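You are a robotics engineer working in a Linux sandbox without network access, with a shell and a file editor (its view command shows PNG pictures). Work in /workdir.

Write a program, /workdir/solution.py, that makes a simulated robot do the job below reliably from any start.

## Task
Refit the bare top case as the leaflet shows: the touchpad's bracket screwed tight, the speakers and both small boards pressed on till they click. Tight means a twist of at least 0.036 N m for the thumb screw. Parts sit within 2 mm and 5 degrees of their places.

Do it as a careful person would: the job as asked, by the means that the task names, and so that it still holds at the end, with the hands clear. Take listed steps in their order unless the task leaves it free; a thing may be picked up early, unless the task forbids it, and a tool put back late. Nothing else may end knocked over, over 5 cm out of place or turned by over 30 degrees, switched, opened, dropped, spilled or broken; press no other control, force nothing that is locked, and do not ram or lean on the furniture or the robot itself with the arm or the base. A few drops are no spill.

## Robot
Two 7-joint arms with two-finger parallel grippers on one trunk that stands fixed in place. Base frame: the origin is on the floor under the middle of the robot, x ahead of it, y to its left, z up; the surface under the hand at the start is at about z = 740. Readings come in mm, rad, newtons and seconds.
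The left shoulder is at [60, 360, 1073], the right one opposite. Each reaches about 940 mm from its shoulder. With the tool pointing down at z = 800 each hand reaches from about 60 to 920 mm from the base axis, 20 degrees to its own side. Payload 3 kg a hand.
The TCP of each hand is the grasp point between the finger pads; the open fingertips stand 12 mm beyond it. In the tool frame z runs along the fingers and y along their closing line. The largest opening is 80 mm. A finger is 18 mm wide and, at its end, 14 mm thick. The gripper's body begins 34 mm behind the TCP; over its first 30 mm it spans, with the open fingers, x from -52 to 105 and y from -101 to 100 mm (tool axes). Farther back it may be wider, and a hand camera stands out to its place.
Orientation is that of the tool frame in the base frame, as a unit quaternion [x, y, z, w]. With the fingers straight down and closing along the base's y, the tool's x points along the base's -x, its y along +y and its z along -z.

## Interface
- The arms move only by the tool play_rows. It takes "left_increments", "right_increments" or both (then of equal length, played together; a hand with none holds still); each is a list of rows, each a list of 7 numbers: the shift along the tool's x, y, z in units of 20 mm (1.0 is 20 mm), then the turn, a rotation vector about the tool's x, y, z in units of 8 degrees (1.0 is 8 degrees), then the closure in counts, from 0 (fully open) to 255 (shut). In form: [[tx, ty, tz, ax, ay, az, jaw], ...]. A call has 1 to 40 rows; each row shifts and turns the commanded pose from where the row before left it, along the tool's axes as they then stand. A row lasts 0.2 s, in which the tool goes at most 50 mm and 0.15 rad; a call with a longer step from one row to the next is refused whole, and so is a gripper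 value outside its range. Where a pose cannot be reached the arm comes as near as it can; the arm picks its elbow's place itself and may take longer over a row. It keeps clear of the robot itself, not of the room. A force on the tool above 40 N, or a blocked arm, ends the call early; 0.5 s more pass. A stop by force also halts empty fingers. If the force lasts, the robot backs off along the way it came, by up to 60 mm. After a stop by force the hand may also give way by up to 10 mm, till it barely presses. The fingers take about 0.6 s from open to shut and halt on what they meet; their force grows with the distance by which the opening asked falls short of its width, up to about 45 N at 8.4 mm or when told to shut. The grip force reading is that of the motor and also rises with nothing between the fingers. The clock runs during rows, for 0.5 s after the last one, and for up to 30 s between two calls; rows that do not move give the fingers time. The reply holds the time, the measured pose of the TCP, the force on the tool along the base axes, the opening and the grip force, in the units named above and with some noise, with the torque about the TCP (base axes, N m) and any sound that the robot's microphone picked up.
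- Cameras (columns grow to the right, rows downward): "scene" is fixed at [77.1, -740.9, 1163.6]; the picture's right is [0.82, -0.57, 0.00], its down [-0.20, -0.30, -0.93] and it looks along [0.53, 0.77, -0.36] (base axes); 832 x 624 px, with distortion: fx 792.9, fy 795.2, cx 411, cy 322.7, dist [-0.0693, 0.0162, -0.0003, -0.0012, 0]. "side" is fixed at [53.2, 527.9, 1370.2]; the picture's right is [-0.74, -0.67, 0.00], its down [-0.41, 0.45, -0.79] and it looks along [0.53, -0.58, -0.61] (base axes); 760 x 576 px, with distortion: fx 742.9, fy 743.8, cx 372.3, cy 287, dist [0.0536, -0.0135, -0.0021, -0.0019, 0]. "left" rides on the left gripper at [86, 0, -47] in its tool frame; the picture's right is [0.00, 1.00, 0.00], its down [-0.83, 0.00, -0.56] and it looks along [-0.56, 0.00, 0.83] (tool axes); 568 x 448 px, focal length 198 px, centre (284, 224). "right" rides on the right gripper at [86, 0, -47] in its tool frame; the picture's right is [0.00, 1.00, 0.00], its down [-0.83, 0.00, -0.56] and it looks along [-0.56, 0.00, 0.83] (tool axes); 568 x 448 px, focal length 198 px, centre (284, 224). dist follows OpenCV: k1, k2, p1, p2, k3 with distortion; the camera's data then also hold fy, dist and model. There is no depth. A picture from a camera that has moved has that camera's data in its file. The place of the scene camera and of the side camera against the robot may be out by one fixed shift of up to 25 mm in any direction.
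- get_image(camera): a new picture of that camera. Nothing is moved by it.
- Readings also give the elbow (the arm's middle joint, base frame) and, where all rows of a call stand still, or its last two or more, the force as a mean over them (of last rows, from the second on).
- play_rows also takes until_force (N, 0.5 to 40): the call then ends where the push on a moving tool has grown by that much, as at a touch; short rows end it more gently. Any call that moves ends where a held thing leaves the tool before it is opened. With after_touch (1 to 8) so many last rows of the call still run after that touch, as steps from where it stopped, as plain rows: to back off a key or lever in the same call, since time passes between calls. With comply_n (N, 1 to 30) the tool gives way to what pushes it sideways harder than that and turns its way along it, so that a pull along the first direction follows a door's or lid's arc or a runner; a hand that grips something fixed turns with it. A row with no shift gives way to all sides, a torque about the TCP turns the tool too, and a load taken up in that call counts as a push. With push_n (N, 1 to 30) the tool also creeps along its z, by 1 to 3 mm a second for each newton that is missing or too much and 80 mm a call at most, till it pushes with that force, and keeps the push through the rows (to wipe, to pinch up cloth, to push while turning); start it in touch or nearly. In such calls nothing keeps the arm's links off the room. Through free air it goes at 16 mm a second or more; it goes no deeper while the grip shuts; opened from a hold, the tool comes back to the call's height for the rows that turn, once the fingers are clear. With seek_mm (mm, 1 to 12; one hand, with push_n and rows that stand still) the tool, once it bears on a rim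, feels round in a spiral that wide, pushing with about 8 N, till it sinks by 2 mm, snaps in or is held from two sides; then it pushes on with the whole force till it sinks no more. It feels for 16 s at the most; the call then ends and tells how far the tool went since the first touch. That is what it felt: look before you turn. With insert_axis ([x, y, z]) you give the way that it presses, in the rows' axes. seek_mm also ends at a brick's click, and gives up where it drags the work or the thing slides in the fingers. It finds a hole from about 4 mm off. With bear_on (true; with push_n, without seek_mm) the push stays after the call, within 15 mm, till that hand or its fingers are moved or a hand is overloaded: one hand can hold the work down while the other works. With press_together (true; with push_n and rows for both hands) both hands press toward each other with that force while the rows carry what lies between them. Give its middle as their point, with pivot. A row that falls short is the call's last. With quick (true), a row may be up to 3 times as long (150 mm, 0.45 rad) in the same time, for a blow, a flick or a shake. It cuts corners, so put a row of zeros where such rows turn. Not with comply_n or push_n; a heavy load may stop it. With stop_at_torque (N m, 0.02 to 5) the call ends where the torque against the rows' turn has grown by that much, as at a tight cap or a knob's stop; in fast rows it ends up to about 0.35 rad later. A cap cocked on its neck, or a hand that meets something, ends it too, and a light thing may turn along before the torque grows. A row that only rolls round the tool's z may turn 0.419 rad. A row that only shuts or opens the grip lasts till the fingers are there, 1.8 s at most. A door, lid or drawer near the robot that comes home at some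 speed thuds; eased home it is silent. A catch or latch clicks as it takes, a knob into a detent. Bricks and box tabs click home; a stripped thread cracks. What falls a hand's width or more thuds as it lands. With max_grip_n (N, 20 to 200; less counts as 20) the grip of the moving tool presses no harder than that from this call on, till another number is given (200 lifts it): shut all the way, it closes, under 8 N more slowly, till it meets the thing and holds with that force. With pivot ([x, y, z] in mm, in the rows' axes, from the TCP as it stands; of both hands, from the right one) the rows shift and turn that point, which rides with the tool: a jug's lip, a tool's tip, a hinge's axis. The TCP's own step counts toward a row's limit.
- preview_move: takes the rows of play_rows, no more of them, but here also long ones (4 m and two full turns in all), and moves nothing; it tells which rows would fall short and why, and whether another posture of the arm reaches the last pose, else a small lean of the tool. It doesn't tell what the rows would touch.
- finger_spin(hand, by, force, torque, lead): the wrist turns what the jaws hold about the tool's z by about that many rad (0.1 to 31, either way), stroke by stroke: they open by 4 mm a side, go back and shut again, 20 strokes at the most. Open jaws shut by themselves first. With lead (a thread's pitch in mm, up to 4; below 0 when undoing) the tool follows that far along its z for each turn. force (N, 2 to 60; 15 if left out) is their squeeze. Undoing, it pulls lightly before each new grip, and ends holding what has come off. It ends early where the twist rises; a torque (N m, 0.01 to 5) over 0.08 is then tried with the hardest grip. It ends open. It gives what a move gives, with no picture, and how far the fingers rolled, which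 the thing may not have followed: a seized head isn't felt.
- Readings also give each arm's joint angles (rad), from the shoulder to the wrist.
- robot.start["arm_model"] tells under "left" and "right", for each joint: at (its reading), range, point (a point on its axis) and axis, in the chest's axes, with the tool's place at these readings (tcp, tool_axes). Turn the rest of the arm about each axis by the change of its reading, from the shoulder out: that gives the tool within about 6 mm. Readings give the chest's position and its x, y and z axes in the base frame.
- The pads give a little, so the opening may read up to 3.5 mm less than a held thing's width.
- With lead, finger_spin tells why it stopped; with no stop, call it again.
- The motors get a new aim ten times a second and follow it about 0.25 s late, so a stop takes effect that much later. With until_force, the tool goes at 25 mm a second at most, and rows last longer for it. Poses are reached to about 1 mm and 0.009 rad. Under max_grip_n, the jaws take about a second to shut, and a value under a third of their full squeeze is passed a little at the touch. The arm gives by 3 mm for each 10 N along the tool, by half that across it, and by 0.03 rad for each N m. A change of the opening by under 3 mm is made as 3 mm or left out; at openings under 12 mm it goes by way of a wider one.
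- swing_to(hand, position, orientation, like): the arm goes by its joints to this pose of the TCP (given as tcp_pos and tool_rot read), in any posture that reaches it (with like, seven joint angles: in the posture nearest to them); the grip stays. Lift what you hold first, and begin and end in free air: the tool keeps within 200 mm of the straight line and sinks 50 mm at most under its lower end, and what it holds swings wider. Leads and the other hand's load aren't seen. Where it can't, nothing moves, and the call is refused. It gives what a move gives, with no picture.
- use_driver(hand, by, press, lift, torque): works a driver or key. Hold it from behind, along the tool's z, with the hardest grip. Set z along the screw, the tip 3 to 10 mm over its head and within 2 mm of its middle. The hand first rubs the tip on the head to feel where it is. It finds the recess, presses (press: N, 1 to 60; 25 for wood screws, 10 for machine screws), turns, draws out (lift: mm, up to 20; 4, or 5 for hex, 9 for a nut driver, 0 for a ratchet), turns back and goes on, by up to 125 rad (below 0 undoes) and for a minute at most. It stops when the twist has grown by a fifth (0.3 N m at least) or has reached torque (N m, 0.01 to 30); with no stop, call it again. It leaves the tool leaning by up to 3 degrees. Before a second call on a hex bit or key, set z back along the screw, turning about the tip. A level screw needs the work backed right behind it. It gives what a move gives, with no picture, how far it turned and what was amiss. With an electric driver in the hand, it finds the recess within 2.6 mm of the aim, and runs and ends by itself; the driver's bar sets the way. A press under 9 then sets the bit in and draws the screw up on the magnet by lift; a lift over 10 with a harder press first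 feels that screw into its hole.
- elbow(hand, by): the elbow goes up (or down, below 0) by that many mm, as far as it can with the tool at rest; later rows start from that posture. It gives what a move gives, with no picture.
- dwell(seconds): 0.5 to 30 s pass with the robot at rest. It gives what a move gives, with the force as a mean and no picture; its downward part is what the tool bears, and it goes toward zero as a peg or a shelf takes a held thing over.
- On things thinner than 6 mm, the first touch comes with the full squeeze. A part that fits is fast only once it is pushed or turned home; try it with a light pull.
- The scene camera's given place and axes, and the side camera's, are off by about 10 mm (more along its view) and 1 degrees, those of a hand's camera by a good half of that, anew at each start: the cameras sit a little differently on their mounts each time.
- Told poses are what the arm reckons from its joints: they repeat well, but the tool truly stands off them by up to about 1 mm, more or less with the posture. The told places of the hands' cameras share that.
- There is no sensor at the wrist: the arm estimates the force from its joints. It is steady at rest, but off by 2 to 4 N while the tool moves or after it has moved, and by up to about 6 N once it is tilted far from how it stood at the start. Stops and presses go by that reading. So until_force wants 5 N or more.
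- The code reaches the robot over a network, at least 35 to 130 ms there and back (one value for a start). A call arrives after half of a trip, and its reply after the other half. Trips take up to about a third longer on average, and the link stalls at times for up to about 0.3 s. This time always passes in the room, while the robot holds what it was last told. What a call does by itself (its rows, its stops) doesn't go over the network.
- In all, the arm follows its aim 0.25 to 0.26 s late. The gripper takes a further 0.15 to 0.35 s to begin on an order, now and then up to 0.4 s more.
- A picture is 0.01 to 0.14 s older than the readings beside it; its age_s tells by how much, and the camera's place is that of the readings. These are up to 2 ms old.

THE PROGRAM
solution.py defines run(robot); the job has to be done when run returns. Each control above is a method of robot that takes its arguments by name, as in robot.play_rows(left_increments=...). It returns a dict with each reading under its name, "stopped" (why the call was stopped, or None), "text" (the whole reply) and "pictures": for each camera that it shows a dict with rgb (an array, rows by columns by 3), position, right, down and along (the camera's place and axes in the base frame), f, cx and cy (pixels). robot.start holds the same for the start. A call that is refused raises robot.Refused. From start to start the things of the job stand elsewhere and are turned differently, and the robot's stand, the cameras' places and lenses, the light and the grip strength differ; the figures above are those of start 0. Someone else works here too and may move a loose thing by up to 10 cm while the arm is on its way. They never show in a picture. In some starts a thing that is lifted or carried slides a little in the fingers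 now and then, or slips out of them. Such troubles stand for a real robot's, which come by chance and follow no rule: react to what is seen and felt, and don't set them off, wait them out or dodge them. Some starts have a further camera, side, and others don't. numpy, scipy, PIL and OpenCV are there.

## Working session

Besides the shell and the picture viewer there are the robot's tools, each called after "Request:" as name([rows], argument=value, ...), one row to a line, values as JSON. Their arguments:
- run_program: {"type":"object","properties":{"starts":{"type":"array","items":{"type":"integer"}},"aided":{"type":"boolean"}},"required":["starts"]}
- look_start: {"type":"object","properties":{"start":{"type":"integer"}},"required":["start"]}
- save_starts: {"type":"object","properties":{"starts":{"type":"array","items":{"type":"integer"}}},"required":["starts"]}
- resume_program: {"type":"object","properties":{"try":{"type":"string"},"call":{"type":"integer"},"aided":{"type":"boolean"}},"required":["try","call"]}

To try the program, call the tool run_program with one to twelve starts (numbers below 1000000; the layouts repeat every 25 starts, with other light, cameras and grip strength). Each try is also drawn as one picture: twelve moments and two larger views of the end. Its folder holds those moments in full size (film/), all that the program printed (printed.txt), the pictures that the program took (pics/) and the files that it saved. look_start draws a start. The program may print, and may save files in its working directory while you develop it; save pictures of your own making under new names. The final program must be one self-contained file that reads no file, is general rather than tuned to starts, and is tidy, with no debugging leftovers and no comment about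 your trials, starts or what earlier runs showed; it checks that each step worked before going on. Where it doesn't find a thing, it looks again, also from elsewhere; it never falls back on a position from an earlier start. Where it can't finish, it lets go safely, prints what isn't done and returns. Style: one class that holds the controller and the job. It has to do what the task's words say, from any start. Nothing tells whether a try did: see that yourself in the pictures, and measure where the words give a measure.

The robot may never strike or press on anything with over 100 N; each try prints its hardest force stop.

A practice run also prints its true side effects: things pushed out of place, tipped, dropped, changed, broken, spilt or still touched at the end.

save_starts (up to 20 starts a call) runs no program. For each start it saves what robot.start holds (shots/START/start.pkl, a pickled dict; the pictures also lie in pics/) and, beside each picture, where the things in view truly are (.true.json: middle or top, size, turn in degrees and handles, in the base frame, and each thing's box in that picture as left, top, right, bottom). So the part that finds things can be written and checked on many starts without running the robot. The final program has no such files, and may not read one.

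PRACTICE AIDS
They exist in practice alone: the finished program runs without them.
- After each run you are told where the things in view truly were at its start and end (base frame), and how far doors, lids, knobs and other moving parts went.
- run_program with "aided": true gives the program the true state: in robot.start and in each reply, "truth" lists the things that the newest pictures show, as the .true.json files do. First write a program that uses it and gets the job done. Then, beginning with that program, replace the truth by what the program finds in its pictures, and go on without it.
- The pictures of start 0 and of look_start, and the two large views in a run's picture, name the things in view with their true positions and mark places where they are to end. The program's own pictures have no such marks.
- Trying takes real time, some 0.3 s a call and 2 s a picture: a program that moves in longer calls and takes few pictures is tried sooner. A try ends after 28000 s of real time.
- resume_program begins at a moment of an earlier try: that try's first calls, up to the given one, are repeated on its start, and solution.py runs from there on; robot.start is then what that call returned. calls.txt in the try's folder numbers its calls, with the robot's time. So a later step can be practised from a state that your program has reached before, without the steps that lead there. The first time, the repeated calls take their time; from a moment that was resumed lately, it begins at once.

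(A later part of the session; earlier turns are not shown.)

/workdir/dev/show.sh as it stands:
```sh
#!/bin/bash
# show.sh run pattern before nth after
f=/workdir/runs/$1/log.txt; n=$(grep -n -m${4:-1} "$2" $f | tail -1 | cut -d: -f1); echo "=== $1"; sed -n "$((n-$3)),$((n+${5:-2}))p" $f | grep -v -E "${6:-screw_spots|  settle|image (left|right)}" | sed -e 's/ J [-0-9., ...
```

Request:
run_program(starts=[259,276,279,283,285,286,290,291,293,294,296,297])

```text
start 259: the program ran to its end; ended at 1132 s after 576 calls; force stops 0; side effects: none; picture: runs/024_start259/film.png
truly, at the start (base frame, mm): touchpad middle [729.0, 229.0, 761.0], turned -143.0 degrees; steel bracket middle [630.0, 320.0, 760.0], turned -93.0 degrees; keyboard support bar middle [570.0, -205.0, 760.0], turned -88.0 degrees; thumb screw middle [636.0, -1.0, 758.0], turned -10.0 degrees; thumb screw middle [538.0, -278.0, 754.0], turned -97.0 degrees; thumb screw middle [795.0, -249.0, 754.0], turned -44.0 degrees; thumb screw middle [819.0, -214.0, 746.0], turned -109.0 degrees; speaker middle [540.0, 270.0, 761.0], turned -82.0 degrees; speaker middle [540.0, 370.0, 761.0], turned -96.0 degrees; power button board middle [665.0, -145.0, 760.0], turned -90.0 degrees; port board middle [665.0, -235.0, 760.0], turned -90.0 degrees; blue job board middle [640.0, 70.0, 766.0], turned -90.0 degrees; bare top case middle [675.0, 70.0, 754.0], turned -90.0 degrees; data lead middle [677.0, -500.0, 743.0]; data plug middle [811.0, -471.0, 745.0], turned -90.0 degrees
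truly, at the end (base frame, mm): touchpad middle [625.0, 69.0, 756.0], turned -90.0 degrees; steel bracket middle [626.0, 70.0, 759.0], turned -90.0 degrees; keyboard support bar middle [721.0, 69.0, 757.0], turned -90.0 degrees; thumb screw middle [643.0, 124.0, 758.0], turned -86.0 degrees; thumb screw middle [607.0, 15.0, 758.0], turned -169.0 degrees; thumb screw middle [643.0, 15.0, 758.0], turned -134.0 degrees; thumb screw middle [607.0, 124.0, 758.0], turned 130.0 degrees; speaker middle [606.0, -35.0, 757.0], turned -90.0 degrees; speaker middle [606.0, 175.0, 757.0], turned -90.0 degrees; power button board middle [644.0, 175.0, 758.0], turned -90.0 degrees; port board middle [644.0, -35.0, 758.0], turned -90.0 degrees; data lead middle [677.0, -500.0, 743.0]; power lead middle [677.0, -625.0, 743.0]
touchpad: it has slipped out of the fingers
power button board: it has slipped out of the fingers
port board: it has slipped out of the fingers
The top case is refitted.
t 1131.7 cpu 89

start 276: the program ran to its end; ended at 1137 s after 581 calls; force stops 0; side effects: none; picture: runs/024_start276/film.png
truly, at the start (base frame, mm): touchpad middle [719.0, -48.0, 761.0], turned 51.0 degrees; steel bracket middle [630.0, 220.0, 760.0], turned -93.0 degrees; keyboard support bar middle [570.0, -305.0, 760.0], turned -88.0 degrees; thumb screw middle [610.0, 3.0, 753.0], turned 179.0 degrees; thumb screw middle [611.0, -62.0, 754.0], turned 34.0 degrees; thumb screw middle [656.0, -189.0, 754.0], turned -43.0 degrees; thumb screw middle [756.0, -396.0, 754.0], turned 71.0 degrees; speaker middle [540.0, 170.0, 761.0], turned -82.0 degrees; speaker middle [540.0, 270.0, 761.0], turned -96.0 degrees; power button board middle [665.0,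 -245.0, 761.0], turned -90.0 degrees; port board middle [665.0, -335.0, 760.0], turned -90.0 degrees; blue job board middle [640.0, -30.0, 766.0], turned -90.0 degrees; bare top case middle [675.0, -30.0, 754.0], turned -90.0 degrees; data lead middle [677.0, -600.0, 743.0]; test drive middle [765.0, 460.0, 794.0], turned -90.0 degrees; data plug middle [811.0, -571.0, 745.0], turned -90.0 degrees
truly, at the end (base frame, mm): touchpad middle [625.0, -29.0, 756.0], turned -90.0 degrees; steel bracket middle [626.0, -29.0, 759.0], turned -90.0 degrees; keyboard support bar middle [722.0, -29.0, 757.0], turned -90.0 degrees; thumb screw middle [607.0, 25.0, 758.0], turned -85.0 degrees; thumb screw middle [643.0, 25.0, 758.0], turned 78.0 degrees; thumb screw middle [643.0, -84.0, 758.0], turned -161.0 degrees; thumb screw middle [607.0, -84.0, 758.0], turned 2.0 degrees; speaker middle [606.0, -135.0, 757.0], turned -90.0 degrees; speaker middle [606.0, 75.0, 757.0], turned -90.0 degrees; power button board middle [644.0, 75.0, 758.0], turned -90.0 degrees; port board middle [644.0, -135.0, 758.0], turned -90.0 degrees; data lead middle [677.0, -600.0, 743.0]
The top case is refitted.
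t 1136.9 cpu 93

start 279: the program ran to its end; ended at 1140 s after 565 calls; force stops 0; side effects: none; picture: runs/024_start279/film.png
truly, at the start (base frame, mm): touchpad middle [811.0, 261.0, 760.0], turned -72.0 degrees; steel bracket middle [730.0, 220.0, 760.0], turned -93.0 degrees; keyboard support bar middle [670.0, -305.0, 760.0], turned -88.0 degrees; thumb screw middle [815.0, -284.0, 754.0], turned 150.0 degrees; thumb screw middle [585.0, -76.0, 754.0], turned -3.0 degrees; thumb screw middle [874.0, -428.0, 745.0], turned -173.0 degrees; thumb screw middle [815.0, -332.0, 754.0], turned -115.0 degrees; speaker middle [640.0, 170.0, 761.0], turned -82.0 degrees; speaker middle [640.0, 270.0, 761.0], turned -96.0 degrees; power button board middle [765.0, -245.0, 761.0], turned -90.0 degrees; port board middle [765.0, -335.0, 760.0], turned -90.0 degrees; blue job board middle [740.0, -30.0, 766.0], turned -90.0 degrees; bare top case middle [775.0, -30.0, 754.0], turned -90.0 degrees; test drive middle [865.0, 460.0, 794.0], turned -90.0 degrees
truly, at the end (base frame, mm): touchpad middle [724.0, -29.0, 756.0], turned -90.0 degrees; steel bracket middle [724.0, -29.0, 759.0], turned -90.0 degrees; keyboard support bar middle [821.0, -29.0, 757.0], turned -90.0 degrees; thumb screw middle [706.0, 25.0, 758.0], turned 95.0 degrees; thumb screw middle [742.0, 25.0, 758.0], turned 63.0 degrees; thumb screw middle [706.0, -84.0, 758.0], turned -82.0 degrees; thumb screw middle [742.0, -84.0, 758.0], turned -167.0 degrees; speaker middle [705.0, -134.0, 757.0], turned -90.0 degrees; speaker middle [705.0, 76.0, 757.0], turned -90.0 degrees; power button board middle [743.0, 76.0, 758.0], turned -90.0 degrees; port board middle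 [743.0, -134.0, 758.0], turned -90.0 degrees
The top case is refitted.
t 1140.2 cpu 78

start 283: the program ran to its end; ended at 1141 s after 575 calls; force stops 0; side effects: none; picture: runs/024_start283/film.png
truly, at the start (base frame, mm): touchpad middle [715.0, 205.0, 760.0], turned 64.0 degrees; steel bracket middle [580.0, 270.0, 760.0], turned -93.0 degrees; keyboard support bar middle [520.0, -255.0, 760.0], turned -88.0 degrees; thumb screw middle [620.0, 133.0, 759.0], turned 73.0 degrees; thumb screw middle [510.0, 47.0, 754.0], turned -15.0 degrees; thumb screw middle [432.0, -284.0, 754.0], turned 41.0 degrees; thumb screw middle [565.0, -381.0, 745.0], turned 0.0 degrees; speaker middle [490.0, 220.0, 761.0], turned -82.0 degrees; speaker middle [490.0, 320.0, 761.0], turned -96.0 degrees; power button board middle [615.0, -195.0, 760.0], turned -90.0 degrees; port board middle [615.0, -285.0, 760.0], turned -90.0 degrees; blue job board middle [590.0, 20.0, 766.0], turned -90.0 degrees; bare top case middle [625.0, 20.0, 754.0], turned -90.0 degrees; data lead middle [627.0, -550.0, 743.0]; data plug middle [761.0, -521.0, 745.0], turned -90.0 degrees; data plug middle [761.0, -579.0, 745.0], turned -90.0 degrees
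truly, at the end (base frame, mm): touchpad middle [574.0, 20.0, 756.0], turned -90.0 degrees; steel bracket middle [574.0, 20.0, 759.0], turned -90.0 degrees; keyboard support bar middle [671.0, 21.0, 757.0], turned -90.0 degrees; thumb screw middle [593.0, 75.0, 758.0], turned 100.0 degrees; thumb screw middle [557.0, 75.0, 758.0], turned -144.0 degrees; thumb screw middle [592.0, -34.0, 758.0], turned -47.0 degrees; thumb screw middle [556.0, -34.0, 758.0], turned -146.0 degrees; speaker middle [555.0, -84.0, 757.0], turned -90.0 degrees; speaker middle [556.0, 126.0, 757.0], turned -90.0 degrees; power button board middle [594.0, 126.0, 758.0], turned -90.0 degrees; port board middle [593.0, -84.0, 758.0], turned -90.0 degrees; data lead middle [627.0, -550.0, 743.0]; power lead middle [627.0, -675.0, 743.0]; test drive middle [715.0, 510.0, 794.0], turned -90.0 degrees; graphics card middle [733.0, 565.0, 775.0], turned 0.0 degrees
The top case is refitted.
t 1140.8 cpu 98

start 285: the program ran to its end; ended at 1465 s after 770 calls; force stops 0; side effects: none; picture: runs/024_start285/film.png
truly, at the start (base frame, mm): touchpad middle [695.0, -5.0, 762.0], turned 62.0 degrees; steel bracket middle [630.0, 320.0, 760.0], turned -93.0 degrees; keyboard support bar middle [570.0, -205.0, 760.0], turned -88.0 degrees; thumb screw middle [821.0, -166.0, 745.0], turned 70.0 degrees; thumb screw middle [458.0, -159.0, 745.0], turned 86.0 degrees; thumb screw middle [838.0, -240.0, 745.0], turned -89.0 degrees; thumb screw middle [523.0, -207.0, 754.0], turned 35.0 degrees; speaker middle [540.0, 270.0, 761.0], turned -82.0 degrees; speaker middle [540.0, 370.0, 761.0], turned -96.0 degrees; power button board middle [665.0, -145.0, 760.0],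 turned -90.0 degrees; port board middle [665.0, -235.0, 760.0], turned -90.0 degrees; blue job board middle [640.0, 70.0, 766.0], turned -90.0 degrees; bare top case middle [675.0, 70.0, 754.0], turned -90.0 degrees; data lead middle [677.0, -500.0, 743.0]; data plug middle [811.0, -471.0, 745.0], turned -90.0 degrees; top case leaflet middle [970.0, 178.0, 873.0], turned -82.0 degrees
truly, at the end (base frame, mm): touchpad middle [624.0, 70.0, 756.0], turned -90.0 degrees; steel bracket middle [624.0, 71.0, 759.0], turned -90.0 degrees; keyboard support bar middle [721.0, 70.0, 757.0], turned -90.0 degrees; thumb screw middle [643.0, 16.0, 758.0], turned 136.0 degrees; thumb screw middle [643.0, 125.0, 758.0], turned -103.0 degrees; thumb screw middle [607.0, 16.0, 758.0], turned -14.0 degrees; thumb screw middle [607.0, 125.0, 758.0], turned 108.0 degrees; speaker middle [606.0, -35.0, 757.0], turned -90.0 degrees; speaker middle [606.0, 175.0, 757.0], turned -90.0 degrees; power button board middle [644.0, 176.0, 758.0], turned -90.0 degrees; port board middle [644.0, -34.0, 758.0], turned -90.0 degrees; data lead middle [677.0, -500.0, 743.0]; power lead middle [677.0, -625.0, 743.0]
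thumb screw 1: the fingers have missed it
thumb screw 1: the fingers have missed it
thumb screw 3: it has slipped out of the fingers
thumb screw 4: it has slipped out of the fingers
The top case is refitted.
t 1465.4 cpu 109

start 286: the program ran to its end; ended at 1507 s after 739 calls; force stops 0; side effects: none; picture: runs/024_start286/film.png
truly, at the start (base frame, mm): touchpad middle [799.0, -62.0, 757.0], turned 100.0 degrees; steel bracket middle [630.0, 170.0, 760.0], turned -93.0 degrees; keyboard support bar middle [570.0, -355.0, 760.0], turned -88.0 degrees; thumb screw middle [780.0, -328.0, 754.0], turned -144.0 degrees; thumb screw middle [627.0, -265.0, 754.0], turned -13.0 degrees; thumb screw middle [678.0, -194.0, 759.0], turned -110.0 degrees; thumb screw middle [646.0, -479.0, 746.0], turned -20.0 degrees; speaker middle [540.0, 120.0, 761.0], turned -82.0 degrees; speaker middle [540.0, 220.0, 761.0], turned -96.0 degrees; power button board middle [665.0, -295.0, 761.0], turned -90.0 degrees; port board middle [665.0, -385.0, 760.0], turned -90.0 degrees; bare top case middle [675.0, -80.0, 754.0], turned -90.0 degrees; blue job board middle [640.0, -80.0, 766.0], turned -90.0 degrees; test drive middle [765.0, 410.0, 794.0], turned -90.0 degrees; data lead middle [677.0, -650.0, 743.0]
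truly, at the end (base frame, mm): touchpad middle [625.0, -80.0, 756.0], turned -90.0 degrees; steel bracket middle [624.0, -80.0, 759.0], turned -90.0 degrees; keyboard support bar middle [721.0, -80.0, 757.0], turned -90.0 degrees; thumb screw middle [607.0, -135.0, 758.0], turned 74.0 degrees; thumb screw middle [607.0, -26.0, 758.0], turned -108.0 degrees; thumb screw middle [643.0, -26.0, 758.0], turned -163.0 degrees; thumb screw middle [643.0, -135.0, 758.0], turned 136.0 degrees; speaker middle [606.0, -185.0, 757.0], turned -90.0 degrees; speaker middle [606.0, 25.0, 757.0], turned -90.0 degrees; power button board middle [644.0, 25.0, 758.0], turned -90.0 degrees; port board middle [644.0, -185.0, 758.0], turned -90.0 degrees; data lead middle [677.0, -650.0, 743.0]
thumb screw 4: it has slipped out of the fingers
The top case is refitted.
t 1507.2 cpu 197

start 290: the program ran to its end; ended at 1130 s after 567 calls; force stops 0; side effects: none; picture: runs/024_start290/film.png
truly, at the start (base frame, mm): touchpad middle [767.0, 241.0, 763.0], turned -86.0 degrees; steel bracket middle [680.0, 370.0, 760.0], turned -93.0 degrees; keyboard support bar middle [620.0, -155.0, 760.0], turned -88.0 degrees; thumb screw middle [624.0, -261.0, 754.0], turned 140.0 degrees; thumb screw middle [623.0, 119.0, 753.0], turned -84.0 degrees; thumb screw middle [650.0, -221.0, 754.0], turned 12.0 degrees; thumb screw middle [553.0, -52.0, 754.0], turned 5.0 degrees; speaker middle [590.0, 320.0, 761.0], turned -82.0 degrees; speaker middle [590.0, 420.0, 761.0], turned -96.0 degrees; power button board middle [715.0, -94.0, 761.0], turned -90.0 degrees; port board middle [715.0, -185.0, 760.0], turned -90.0 degrees; blue job board middle [690.0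, 120.0, 766.0], turned -90.0 degrees; bare top case middle [725.0, 120.0, 754.0], turned -90.0 degrees; test drive middle [815.0, 610.0, 794.0], turned -90.0 degrees; data lead middle [727.0, -450.0, 743.0]
truly, at the end (base frame, mm): touchpad middle [676.0, 120.0, 756.0], turned -90.0 degrees; steel bracket middle [676.0, 120.0, 759.0], turned -90.0 degrees; keyboard support bar middle [771.0, 120.0, 757.0], turned -90.0 degrees; thumb screw middle [657.0, 66.0, 758.0], turned 43.0 degrees; thumb screw middle [693.0, 175.0, 758.0], turned 68.0 degrees; thumb screw middle [693.0, 66.0, 758.0], turned 5.0 degrees; thumb screw middle [657.0, 175.0, 758.0], turned 70.0 degrees; speaker middle [656.0, 15.0, 757.0], turned -90.0 degrees; speaker middle [656.0, 225.0, 757.0], turned -90.0 degrees; power button board middle [694.0, 225.0, 758.0], turned -90.0 degrees; port board middle [694.0, 15.0, 758.0], turned -90.0 degrees
thumb screw 1: it has been moved
The top case is refitted.
t 1129.5 cpu 98

start 291: the program ran to its end; ended at 1253 s after 622 calls; force stops 0; side effects: none; picture: runs/024_start291/film.png
truly, at the start (base frame, mm): touchpad middle [834.0, 375.0, 757.0], turned -143.0 degrees; steel bracket middle [730.0, 320.0, 760.0], turned -93.0 degrees; keyboard support bar middle [670.0, -205.0, 760.0], turned -88.0 degrees; thumb screw middle [920.0, -223.0, 746.0], turned 45.0 degrees; thumb screw middle [600.0, -61.0, 754.0], turned -118.0 degrees; thumb screw middle [861.0, -104.0, 754.0], turned 111.0 degrees; thumb screw middle [643.0, 7.0, 754.0], turned -117.0 degrees; speaker middle [640.0, 270.0, 761.0], turned -82.0 degrees; speaker middle [640.0, 370.0, 761.0], turned -96.0 degrees; power button board middle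 [765.0, -145.0, 760.0], turned -90.0 degrees; port board middle [765.0, -235.0, 760.0], turned -90.0 degrees; blue job board middle [740.0, 70.0, 766.0], turned -90.0 degrees; bare top case middle [775.0, 70.0, 754.0], turned -90.0 degrees; data lead middle [777.0, -500.0, 743.0]
truly, at the end (base frame, mm): touchpad middle [725.0, 71.0, 756.0], turned -90.0 degrees; steel bracket middle [726.0, 70.0, 759.0], turned -90.0 degrees; keyboard support bar middle [822.0, 71.0, 757.0], turned -90.0 degrees; thumb screw middle [707.0, 16.0, 758.0], turned -58.0 degrees; thumb screw middle [707.0, 125.0, 758.0], turned -57.0 degrees; thumb screw middle [743.0, 16.0, 758.0], turned 121.0 degrees; thumb screw middle [743.0, 125.0, 758.0], turned -75.0 degrees; speaker middle [706.0, -34.0, 757.0], turned -90.0 degrees; speaker middle [706.0, 176.0, 757.0], turned -90.0 degrees; power button board middle [744.0, 176.0, 758.0], turned -90.0 degrees; port board middle [744.0, -34.0, 758.0], turned -90.0 degrees
thumb screw 4: the fingers have met something
thumb screw 4: it has been moved
thumb screw 4: the fingers have met something
port board: the right arm has not arrived
The top case is refitted.
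t 1252.7 cpu 98

start 293: the program ran to its end; ended at 1216 s after 597 calls; force stops 0; side effects: none; picture: runs/024_start293/film.png
truly, at the start (base frame, mm): touchpad middle [688.0, 306.0, 755.0], turned -1.0 degrees; steel bracket middle [580.0, 270.0, 760.0], turned -93.0 degrees; keyboard support bar middle [520.0, -255.0, 760.0], turned -88.0 degrees; thumb screw middle [493.0, -8.0, 754.0], turned -151.0 degrees; thumb screw middle [580.0, -368.0, 754.0], turned 99.0 degrees; thumb screw middle [767.0, -243.0, 744.0], turned 92.0 degrees; thumb screw middle [549.0, -95.0, 757.0], turned 59.0 degrees; speaker middle [490.0, 220.0, 761.0], turned -82.0 degrees; speaker middle [490.0, 320.0, 761.0], turned -96.0 degrees; power button board middle [615.0, -195.0, 761.0], turned -90.0 degrees; port board middle [615.0, -285.0, 760.0], turned -90.0 degrees; blue job board middle [590.0, 20.0, 766.0], turned -90.0 degrees; bare top case middle [625.0, 20.0, 754.0], turned -90.0 degrees; data lead middle [627.0, -550.0, 743.0]
truly, at the end (base frame, mm): touchpad middle [575.0, 20.0, 756.0], turned -90.0 degrees; steel bracket middle [575.0, 20.0, 759.0], turned -90.0 degrees; keyboard support bar middle [671.0, 21.0, 757.0], turned -90.0 degrees; thumb screw middle [593.0, 75.0, 758.0], turned -93.0 degrees; thumb screw middle [557.0, -34.0, 758.0], turned 15.0 degrees; thumb screw middle [593.0, -34.0, 758.0], turned -10.0 degrees; thumb screw middle [557.0, 75.0, 758.0], turned -49.0 degrees; speaker middle [556.0, -84.0, 757.0], turned -90.0 degrees; speaker middle [556.0, 126.0, 757.0], turned -90.0 degrees; power button board middle [594.0, 126.0, 758.0], turned -90.0 degrees; port board middle [594.0, -84.0, 758.0], turned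 -90.0 degrees; data lead middle [627.0, -550.0, 743.0]; power lead middle [627.0, -675.0, 743.0]; test drive middle [715.0, 510.0, 794.0], turned -90.0 degrees; graphics card middle [733.0, 565.0, 775.0], turned 0.0 degrees
thumb screw 2: the fingers have missed it
The top case is refitted.
t 1216.2 cpu 106

start 294: the program ran to its end; ended at 1297 s after 657 calls; force stops 0; side effects: none; picture: runs/024_start294/film.png
truly, at the start (base frame, mm): touchpad middle [836.0, 413.0, 757.0], turned -167.0 degrees; steel bracket middle [730.0, 370.0, 760.0], turned -93.0 degrees; keyboard support bar middle [670.0, -155.0, 760.0], turned -88.0 degrees; thumb screw middle [634.0, 54.0, 754.0], turned 120.0 degrees; thumb screw middle [660.0, 68.0, 754.0], turned -176.0 degrees; thumb screw middle [813.0, -257.0, 754.0], turned -84.0 degrees; thumb screw middle [880.0, -125.0, 754.0], turned 122.0 degrees; speaker middle [640.0, 320.0, 761.0], turned -82.0 degrees; speaker middle [640.0, 420.0, 761.0], turned -96.0 degrees; power button board middle [765.0, -95.0, 760.0], turned -90.0 degrees; port board middle [765.0, -185.0, 760.0], turned -90.0 degrees; blue job board middle [740.0, 120.0, 766.0], turned -90.0 degrees; bare top case middle [775.0, 120.0, 754.0], turned -90.0 degrees
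truly, at the end (base frame, mm): touchpad middle [725.0, 120.0, 756.0], turned -90.0 degrees; steel bracket middle [726.0, 120.0, 759.0], turned -90.0 degrees; keyboard support bar middle [822.0, 120.0, 757.0], turned -90.0 degrees; thumb screw middle [707.0, 175.0, 758.0], turned 164.0 degrees; thumb screw middle [743.0, 175.0, 758.0], turned 172.0 degrees; thumb screw middle [707.0, 66.0, 758.0], turned 157.0 degrees; thumb screw middle [743.0, 66.0, 758.0], turned -10.0 degrees; speaker middle [706.0, 16.0, 757.0], turned -90.0 degrees; speaker middle [706.0, 226.0, 757.0], turned -90.0 degrees; power button board middle [744.0, 226.0, 758.0], turned -90.0 degrees; port board middle [744.0, 16.0, 758.0], turned -90.0 degrees
thumb screw 4: it has slipped out of the fingers
thumb screw 4: the fingers have missed it
thumb screw 4: it has slipped out of the fingers
thumb screw 4: it is not where it was seen
support bar: it does not go down onto its seat
The top case is refitted.
t 1297.0 cpu 125

start 296: the program ran to its end; ended at 1191 s after 587 calls; force stops 0; side effects: none; picture: runs/024_start296/film.png
truly, at the start (base frame, mm): touchpad middle [691.0, -23.0, 762.0], turned -138.0 degrees; steel bracket middle [580.0, 220.0, 760.0], turned -93.0 degrees; keyboard support bar middle [520.0, -305.0, 760.0], turned -88.0 degrees; thumb screw middle [393.0, -185.0, 746.0], turned -147.0 degrees; thumb screw middle [425.0, -324.0, 754.0], turned 33.0 degrees; thumb screw middle [682.0, -228.0, 754.0], turned 107.0 degrees; thumb screw middle [635.0, -380.0, 754.0], turned 123.0 degrees; speaker middle [490.0, 170.0, 761.0], turned -82.0 degrees; speaker middle [490.0, 270.0, 761.0], turned -96.0 degrees; power button board middle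 [615.0, -245.0, 760.0], turned -90.0 degrees; port board middle [615.0, -335.0, 760.0], turned -90.0 degrees; blue job board middle [590.0, -30.0, 766.0], turned -90.0 degrees; bare top case middle [625.0, -30.0, 754.0], turned -90.0 degrees; data lead middle [627.0, -600.0, 743.0]; top case leaflet middle [899.0, 97.0, 873.0], turned -93.0 degrees
truly, at the end (base frame, mm): touchpad middle [574.0, -29.0, 756.0], turned -90.0 degrees; steel bracket middle [574.0, -29.0, 759.0], turned -90.0 degrees; keyboard support bar middle [671.0, -29.0, 757.0], turned -90.0 degrees; thumb screw middle [556.0, 25.0, 758.0], turned -49.0 degrees; thumb screw middle [592.0, -84.0, 758.0], turned -38.0 degrees; thumb screw middle [592.0, 25.0, 758.0], turned -140.0 degrees; thumb screw middle [556.0, -84.0, 758.0], turned 23.0 degrees; speaker middle [555.0, -134.0, 757.0], turned -90.0 degrees; speaker middle [555.0, 76.0, 757.0], turned -90.0 degrees; power button board middle [593.0, 76.0, 758.0], turned -90.0 degrees; port board middle [593.0, -134.0, 758.0], turned -90.0 degrees; data lead middle [627.0, -600.0, 743.0]; test drive middle [715.0, 460.0, 794.0], turned -90.0 degrees; power lead middle [627.0, -725.0, 743.0]
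The top case is refitted.
t 1191.4 cpu 118

start 297: the program ran to its end; ended at 914 s after 475 calls; force stops 0; side effects: none; picture: runs/024_start297/film.png
truly, at the start (base frame, mm): touchpad middle [826.0, 38.0, 762.0], turned -140.0 degrees; steel bracket middle [680.0, 270.0, 760.0], turned -93.0 degrees; keyboard support bar middle [620.0, -255.0, 760.0], turned -88.0 degrees; thumb screw middle [581.0, -128.0, 754.0], turned 66.0 degrees; thumb screw middle [579.0, -15.0, 754.0], turned 19.0 degrees; thumb screw middle [548.0, -323.0, 754.0], turned -73.0 degrees; thumb screw middle [692.0, -147.0, 754.0], turned 44.0 degrees; speaker middle [590.0, 220.0, 761.0], turned -82.0 degrees; speaker middle [590.0, 320.0, 761.0], turned -96.0 degrees; power button board middle [715.0, -195.0, 761.0], turned -90.0 degrees; port board middle [715.0, -285.0, 760.0], turned -90.0 degrees; blue job board middle [690.0, 20.0, 766.0], turned -90.0 degrees; bare top case middle [725.0, 20.0, 754.0], turned -90.0 degrees; data lead middle [727.0, -550.0, 743.0]
truly, at the end (base frame, mm): touchpad middle [675.0, 20.0, 756.0], turned -90.0 degrees; steel bracket middle [675.0, 20.0, 759.0], turned -90.0 degrees; keyboard support bar middle [620.0, -255.0, 760.0], turned -88.0 degrees; thumb screw middle [581.0, -128.0, 754.0], turned 66.0 degrees; thumb screw middle [579.0, -15.0, 754.0], turned 19.0 degrees; thumb screw middle [548.0, -323.0, 754.0], turned -73.0 degrees; thumb screw middle [692.0, -147.0, 754.0], turned 44.0 degrees; speaker middle [590.0, 220.0, 761.0], turned -82.0 degrees; speaker middle [590.0, 320.0, 761.0], turned -96.0 degrees; power button board middle [715.0, -195.0, 761.0], turned -90.0 degrees; port board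 middle [715.0, -285.0, 760.0], turned -90.0 degrees
bracket: the left arm has not arrived
bracket: it has slipped out of the fingers
bracket: it is not where it was seen
bracket: it is not in sight
bracket: it is not in sight
bracket: it is not in sight
bracket: the left arm has not arrived
bracket: it is not in sight
bracket: it is not in sight
bracket: the left arm has not arrived
bracket: it is not in sight
bracket: it is not in sight
Not done: bracket, thumb screw 1, thumb screw 2, thumb screw 3, thumb screw 4, left speaker, right speaker, power button board, port board, support bar
t 914.1 cpu 484
```

```bash
cd /workdir/dev && ./show.sh 024_start297 "has not arrived" 32 1 50 "screw_spots|image (left|right)"
```

```text
=== 024_start297
 207.4   make_room bracket<-44.8 249.8 4.0 y-3.1 t0.0> <-50.1 0.0 2.7 y0.0 t0.0>
 207.4   plan bracket<-44.8 249.8 4.0 y-3.1 t0.0> [60] [[<-50.1 0.0 2.7 y0.0 t0.0> 0]] -> plan(left c2.6 w54 <-50.1 0.0 2.7 y0.0 t0.0>) 
 207.4   examine bracket<-44.8 249.8 4.0 y-3.1 t0.0> left
 207.4    #121 l 8 <-10.2 278.2 44.5 y39.9 t0.1> w 79.8 F [-1.8, -1.6, 0.4] 
 209.9    #123 l 18 <-36.5 204.7 44.3 y-80.1 t0.2> w 79.8 F [-1.5, 0.6, 1.5] 
 214.2    recognise bracket<-44.8 249.8 4.0 y-3.1 t0.0>
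 214.2     fit_part bracket <-44.8 249.8 4.0 y-3.1 t0.0> [. .] [10] -> [<-44.7 250.1 3.8 y-3.0 t0.0> 0.66] 
 214.2     find_part bracket [. .] [4] 752.12 [10] -> [<-44.7 250.1 3.8 y-3.0 t0.0> 0.67] (7s)
 214.2    recognise -> <-44.7 250.1 3.8 y-3.0 t0.0> 
 214.2   sits bracket<-44.7 250.1 3.8 y-3.0 t0.0> <-50.1 0.0 2.7 y0.0 t0.0>
 214.2   sits -> False 
 214.2   plan bracket<-44.7 250.1 3.8 y-3.0 t0.0> [60] [[<-50.1 0.0 2.7 y0.0 t0.0> 0]] -> plan(left c1.6 w54 <-50.1 0.0 2.7 y0.0 t0.0>) 
 214.2   take bracket<-44.7 250.1 3.8 y-3.0 t0.0> plan(left c1.6 w54 <-50.1 0.0 2.7 y0.0 t0.0>)
 214.2    #125 l 4 <-44.8 249.8 44.0 y-93.3 t0.1> w 61.9 F [-0.5, -1.6, 0.1] 
 223.0    confirm bracket<-44.7 250.1 3.8 y-3.0 t0.0> .
 223.0     fit bracket <-44.7 250.1 3.8 y-3.0 t0.0> [. . .] [6] [4] [10] -> [<-44.8 250.1 3.9 y-3.0 t0.2> 0.67] 
 223.0     fit bracket <-44.8 250.1 3.9 y-3.0 t0.2> [.] [6] [1.50 1.50] [10] -> [<-44.9 250.1 3.9 y-3.1 t0.3> 0.70] 
 223.0    come_down left <-44.7 250.1 18.9 y-93.0 t0.2>
 223.0     settle left <-44.7 250.1 28.9 y-93.0 t0.2>
 223.0      #127 l 3 <-44.5 249.4 29.2 y-93.3 t0.1> w 61.9 F [0.1, 0.5, 1.3] 
 224.2      #128 l 1 <-44.6 250.2 28.6 y-93.2 t0.3> w 61.9 F [-1.0, 0.6, 0.8] 
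 225.0     #129 l 5 <-44.1 250.0 18.8 y-93.3 t0.1> w 61.9 F [-1.3, 1.0, 2.0] uf=6 
 226.6    #130 l 3 <-44.2 250.0 18.8 y-93.3 t0.1> w 52.8 F [-1.2, 1.0, 1.7] max_grip_n=200 
 228.1   lift left
 228.1    #131 l 4 <-44.4 250.1 30.8 y-93.3 t0.1> w 52.8 F [-0.8, -0.1, -1.1] uf=15 
 229.5    #132 l 2 <-44.3 250.5 43.9 y-93.3 t0.1> w 52.8 F [0.1, 0.8, -0.9] 
 230.5   lower_onto <-50.1 0.0 2.7 y0.0 t0.0>
 230.5    line_up <-50.1 0.0 2.7 y0.0 t0.0>
 230.5     #133 l 11 <-50.4 -0.6 42.5 y-89.7 t0.1> w 42.9 F [-1.3, 0.4, 1.0] stop 11 (left hand): the held thing left the tool; the commanded pose is now the measured one
 233.1    line_up !! RuntimeError('the left arm has not arrived')
 233.1   lower_onto !! RuntimeError('the left arm has not arrived')
 233.1  install !! RuntimeError('the left arm has not arrived')
 233.1  put_down 
 233.1   set_down <-150.0 60.0 -4.5 y0.0 t0.0>
 233.1    #134 l 6 <-149.6 59.9 35.8 y-89.9 t0.2> w 0.0 F [-0.1, -0.2, 0.5] 
 235.0   set_down !! RuntimeError('it has slipped out of the fingers')
 235.0  put_down !! RuntimeError('it has slipped out of the fingers')
 235.0  install bracket <-50.1 0.0 2.7 y0.0 t0.0>
 235.0   make_room bracket<-115.5 39.2 -0.0 y0.0 t0.0> <-50.1 0.0 2.7 y0.0 t0.0>
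 235.0   plan bracket<-115.5 39.2 -0.0 y0.0 t0.0> [60] [[<-50.1 0.0 2.7 y0.0 t0.0> 0]] -> None 
 235.0   examine bracket<-115.5 39.2 -0.0 y0.0 t0.0> None
 235.0    #135 l 4 <-107.3 -5.5 40.0 y-80.0 t0.2> w 79.8 F [-0.5, 0.3, 0.0] 
 236.5    #137 l 18 <-80.6 68.3 39.7 y39.7 t0.3> w 79.8 F [-1.3, -0.8, 0.6] 
 240.7    recognise bracket<-115.5 39.2 -0.0 y0.0 t0.0>
 240.7     fit_part bracket <-115.5 39.2 -0.0 y0.0 t0.0> [. .] [10] -> [<-116.6 39.4 -0.5 y-0.5 t0.0> 0.08] 
 240.7     find_part bracket [. .] [4] 752.12 [10] -> [<2.5 -59.7 10.2 y-0.4 t0.0> 0.42] (7s)
 240.7   examine !! RuntimeError('it is not where it was seen')
 240.7  install !! RuntimeError('it is not where it was seen')
 240.7  install bracket <-50.1 0.0 2.7 y0.0 t0.0>
 240.7   survey 
 240.7    #139 l 11 <0.5 330.4 130.0 y-30.0 t14.7> w 79.8 F [-0.2, -0.2, 0.3] 
 250.9    #141 l 11 <65.2 290.2 105.3 y-100.0 t0.2> w 79.8 F [-0.9, -0.2, 0.1] 
 253.8    #143 l 11 <-32.8 26.3 110.1 y-30.2 t14.9> w 79.8 F [-0.1, 0.0, 0.8] 
 256.7    #145 l 4 <-10.2 0.7 64.9 y-30.0 t0.2> w 79.8 F [-1.1, 0.3, 1.5] 
 258.1    #147 l 18 <-9.8 -0.2 65.1 y-150.1 t0.2> w 79.8 F [0.0, -0.3, 2.4] 
 262.4    #149 l 18 <30.7 220.1 65.3 y-30.1 t0.2> w 79.8 F [-1.3, -0.8, 0.5] 
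 266.7    #151 l 3 <52.7 225.5 64.7 y-30.1 t9.9> w 79.8 F [-0.3, 0.8, 1.2] 
 267.9    #153 l 7 <68.7 394.4 169.9 y-30.1 t9.9> w 79.8 F [-1.4, -1.3, 0.3] 
 270.1    #155 l 4 <10.5 420.0 170.1 y-19.9 t9.7> w 79.8 F [0.6, -0.9, 0.0] 
 271.6    #157 l 5 <-129.9 390.6 170.1 y-29.9 t0.2> w 79.8 F [-0.1, -0.9, 0.6] 
 273.2    #159 l 8 <-129.8 159.4 69.4 y-30.0 t0.2> w 79.8 F [-1.2, 0.4, 0.5] 
 275.5    refit_case left [. . .]
 275.5     fit CASE <725.1 20.2 752.1 y0.1 t0.0> -> [<-0.2 -0.6 0.0 y-0.0 t0.0> 0.86] 
 275.5    #161 l 12 <-373.8 480.7 237.3 y-10.1 t0.1> w 79.8 F [0.2, -0.7, 0.4] 
 278.6    #162 r 12 <0.3 -328.7 130.0 y30.2 t15.1> w 80.2 F [-0.2, -1.2, -1.5] 
 281.6    #164 r 11 <65.1 -289.4 105.0 y100.1 t0.2> w 80.2 F [-0.1, -0.4, -1.7] 
```

View /workdir/runs/024_start297/film.png

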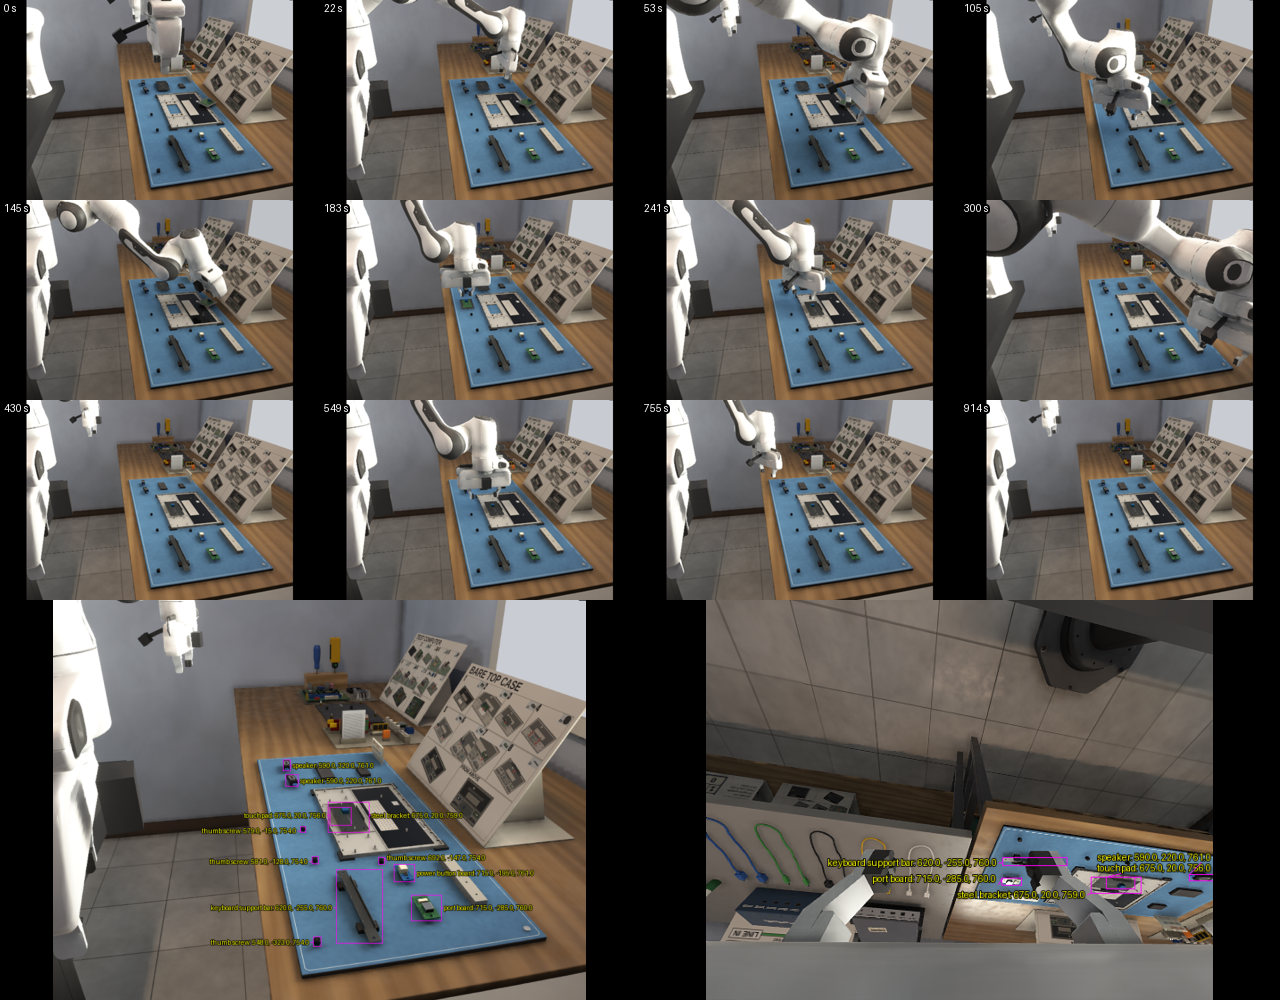

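```bash
cd /workdir/dev && grep -h "left the tool" ../runs/02[0-4]*/log.txt | sed -e 's/ J [-0-9.,]*//; s/  */ /g' | awk '{print $3, $10, $11}' | tr '\n' ';'; echo; ./show.sh 024_start297 "survey !! RuntimeError('the left arm has not" 5 1 0 "screw_spots|image (left|right)"; grep -A3 -B6 -m1 "survey !! RuntimeError('the left arm has not" ../runs/024_start297/log.txt | grep -o "J [-0-9.,]*.*" | cut -c1-250; ./show.sh 024_start291 "has not arrived" 8 1 8 "screw_spots|image (left|right)";  grep -B3 -m1 "has not arrived" ../runs/024_start291/log.txt | cut -c1-330; ./show.sh 024_start294 "does not go down" 30 1 22 "screw_spots|image (left|right)"
```

```text
r w 0.0;r w 0.0;l w 2.5;l w 0.0;l w 0.0;r w 3.1;r w 0.0;r w 0.0;l w 0.0;l w 0.0;r w 0.0;r w 0.0;r w 0.0;r w 0.0;l w 0.8;r w 0.0;r w 0.0;l w 0.0;l w 0.0;l w 9.1;l w 0.0;r w 0.0;r w 5.1;r w 0.0;l w 3.9;r w 0.0;r w 0.0;l w 42.9;
=== 024_start297
 521.1    #277 l 11 <0.3 329.2 130.0 y-29.8 t15.2> w 79.8 F [-0.8, 0.4, 0.1] 
 524.0    #279 l 11 <65.7 289.0 104.8 y-100.1 t0.1> w 79.8 F [-0.3, -0.4, 1.1] 
 526.8    #281 l 11 <-21.0 58.5 109.6 y-38.3 t13.1> w 79.8 F [-1.1, 0.0, 0.1] 
 529.4   survey !! RuntimeError('the left arm has not arrived')
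J -0.3,-0.6,-0.1,2.9,-0.1,0.9,-0.6  
J 2.5,-1.0,-2.2,1.4,-0.8,1.4,-0.1  
J 2.5,-1.2,-2.1,1.3,-1.0,1.2,-1.2  
J 2.9,-1.6,-1.6,1.2,-1.5,1.8,0.2  
J 0.8,-1.4,-1.1,2.8,-1.1,1.6,0.3  
J 0.1,-0.7,-0.6,2.9,-0.5,1.0,-0.2 position=[350.0, 500.0, 990.0] orientation=[0.08715574274765815, 0.9961946980917454, 0.0, 0.0] like=[0.304, -0.061, 0.084, 2.091, 0.005, 1.112, 0.384] 
=== 024_start291
1142.0 persist -> True 
1142.0 persist port board f
1142.0  install port <-31.1 -105.0 2.0 y0.0 t0.0>
1142.0   make_room port<-11.8 -306.4 3.7 y-0.0 t0.1> <-31.1 -105.0 2.0 y0.0 t0.0>
1142.0   plan port<-11.8 -306.4 3.7 y-0.0 t0.1> [20] [[<-31.1 -105.0 2.0 y0.0 t0.0> 0]] -> plan(right c1.9 w13 <-31.1 -105.0 2.0 y0.0 t0.0>) 
1142.0   examine port<-11.8 -306.4 3.7 y-0.0 t0.1> right
1142.0    #559 l 15 <-426.1 429.2 238.0 y-10.1 t0.3> w 80.0 F [1.2, -0.7, -1.4] 
1145.8    #560 r 15 <26.1 -284.5 42.6 y20.7 t0.3> w 80.0 F [-1.0, -1.7, -1.5] 
1149.5   examine !! RuntimeError('the right arm has not arrived')
1149.5  install !! RuntimeError('the right arm has not arrived')
1149.5  install port <-31.1 -105.0 2.0 y0.0 t0.0>
1149.5   make_room port<-11.8 -306.4 3.7 y-0.0 t0.1> <-31.1 -105.0 2.0 y0.0 t0.0>
1149.5   plan port<-11.8 -306.4 3.7 y-0.0 t0.1> [20] [[<-31.1 -105.0 2.0 y0.0 t0.0> 0]] -> plan(right c1.9 w13 <-31.1 -105.0 2.0 y0.0 t0.0>) 
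1149.5   examine port<-11.8 -306.4 3.7 y-0.0 t0.1> right
1149.5    #561 r 5 <22.3 -278.0 43.7 y39.9 t0.2> w 80.0 F [-0.3, -1.7, -1.2] 
1151.1    #563 r 18 <-53.3 -290.4 44.3 y160.0 t0.3> w 80.0 F [-0.7, -1.5, -0.9] 
1142.0   examine port<-11.8 -306.4 3.7 y-0.0 t0.1> right
1142.0    #559 l 15 <-426.1 429.2 238.0 y-10.1 t0.3> w 80.0 F [1.2, -0.7, -1.4] J -0.5,-0.6,0.0,2.9,0.0,0.9,-0.6  
1145.8    #560 r 15 <26.1 -284.5 42.6 y20.7 t0.3> w 80.0 F [-1.0, -1.7, -1.5] J 0.2,1.0,-0.0,1.2,0.0,0.9,-0.2  
1149.5   examine !! RuntimeError('the right arm has not arrived')
=== 024_start294
1258.1    #633 l 4 <-106.4 -250.0 31.2 y-88.1 t7.9> w 14.8 F [-3.4, -1.4, -1.6] uf=15 
1259.5    #634 l 2 <-106.0 -250.2 45.0 y-88.1 t7.9> w 14.8 F [-3.9, -0.8, -1.0] 
1260.4   lower_onto <46.0 0.0 1.0 y0.0 t0.0>
1260.4    line_up <46.0 0.0 1.0 y0.0 t0.0>
1260.4     #635 l 13 <47.3 24.5 41.6 y-90.1 t7.9> w 14.8 F [-2.0, -0.9, 0.0] 
1263.6     refit_grip .
1263.6      fit bar <47.3 -0.2 25.9 y-0.2 t0.2> -> [<47.2 -0.2 26.1 y-0.0 t0.3> 0.52] 
1263.6      fit bar <47.3 -0.2 25.9 y-0.2 t0.2> -> [<47.3 1.6 28.2 y-0.1 t0.3> 0.66] 
1263.6     refit_case left [.]
1263.6      fit CASE <775.2 121.2 751.2 y0.1 t0.0> -> [<-0.1 0.0 0.0 y0.0 t0.0> 0.89] 
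1263.6     #637 l 3 <47.2 22.7 25.0 y-90.1 t7.9> w 14.8 F [-3.2, -0.4, 0.3] 
1264.8     refit_grip .
1264.8      fit bar <47.2 -0.2 11.6 y-0.1 t0.3> -> [<47.2 -0.2 11.8 y-0.1 t0.2> 0.65] 
1264.8      fit bar <47.2 -0.2 11.6 y-0.1 t0.3> -> [<47.2 -1.0 11.8 y-0.1 t0.7> 0.66] 
1264.8     refit_case left [.]
1264.8      fit CASE <775.1 121.2 751.2 y0.1 t0.0> -> [<-0.2 0.1 -0.1 y0.0 t0.0> 0.77] 
1264.8     settle left <46.0 22.9 25.2 y-90.1 t8.1> 84.80
1264.8      #639 l 1 <47.6 22.7 25.6 y-90.1 t7.9> w 14.8 F [-3.1, -0.4, 0.2] 
1265.7      #640 l 1 <46.6 22.6 25.9 y-90.1 t7.9> w 14.8 F [-2.7, -0.2, -0.3] 
1266.4      #641 l 1 <46.4 22.4 25.7 y-90.1 t7.9> w 14.8 F [-2.8, -0.2, -0.2] 
1267.2    #642 l 7 <46.3 22.3 23.1 y-90.1 t7.9> w 14.8 F [-2.7, -0.3, 0.3] uf=6 stop 4 (left hand): FORCE
1268.5    height_over <46.0 0.0 1.0 y0.0 t0.0> -> 8.84 
1268.5    push left 10
1268.5     #643 l 8 <46.8 22.1 23.1 y-90.1 t8.0> w 14.8 F [-5.0, 0.7, 9.5] push_n=10 
1270.7    height_over <46.0 0.0 1.0 y0.0 t0.0> -> 8.84 
1270.7    push left 10
1270.7     #644 l 8 <46.3 24.9 16.7 y-90.1 t7.9> w 14.8 F [-4.1, -0.7, 0.5] push_n=10 seek_mm=2.5 stop 8 (left hand): it sank and bears again, or is held from two sides; 
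1274.9    height_over <46.0 0.0 1.0 y0.0 t0.0> -> 2.44 
1274.9   lower_onto !! RuntimeError('it does not go down onto its seat')
1274.9  install !! RuntimeError('it does not go down onto its seat')
1274.9  lift left
1274.9   #645 l 4 <46.5 25.1 28.4 y-90.1 t7.9> w 14.8 F [-3.5, -0.1, -0.9] uf=15 
1276.2   #646 l 2 <46.8 25.0 41.7 y-90.1 t7.9> w 14.8 F [-2.7, -1.7, -1.3] 
1277.2  put_down 
1277.2   #647 l 23 <46.5 24.4 16.6 y-90.1 t7.9> w 14.8 F [-3.2, -0.9, 0.7] uf=6 stop 13 (left hand): FORCE
1280.3   release 
1280.3    #648 l 3 <46.5 24.4 16.5 y-90.1 t7.9> w 18.0 F [-3.1, -0.7, 0.6] 
1282.0    #649 l 3 <46.3 24.7 20.1 y-90.1 t7.9> w 18.0 F [-2.6, -0.1, -0.6] 
1283.1    #650 l 3 <46.3 24.7 20.1 y-90.1 t7.9> w 23.8 F [-2.6, 0.0, -0.5] 
1284.5    #651 l 4 <46.5 24.8 45.5 y-90.1 t7.9> w 23.8 F [-3.3, -1.4, -0.5] 
1285.8  install bar <46.0 0.0 1.0 y0.0 t0.0>
1285.8   make_room bar<46.5 1.6 3.3 y-0.1 t0.2> <46.0 0.0 1.0 y0.0 t0.0>
1285.8   plan bar<46.5 1.6 3.3 y-0.1 t0.2> [100] [[<46.0 -0.0 1.0 y0.0 t0.0> 0]] -> plan(left c7.5 w16 <46.0 -0.0 1.0 y0.0 t0.0>) 
1285.8   examine bar<46.5 1.6 3.3 y-0.1 t0.2> left
1285.8    #652 l 11 <4.3 -14.4 43.1 y-160.1 t0.2> w 80.0 F [-1.3, -0.9, -0.7] 
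1288.7    #654 l 15 <24.8 40.0 43.2 y-60.1 t0.0> w 80.0 F [-3.8, -1.8, -1.1] 
1292.3    recognise bar<46.5 1.6 3.3 y-0.1 t0.2>
1292.3     fit_part bar <46.5 1.6 3.3 y-0.1 t0.2> [. .] [10] -> [<46.8 -0.2 0.9 y-0.2 t0.0> 0.81] 
1292.3    recognise -> <46.8 -0.2 0.9 y-0.2 t0.0> 
```

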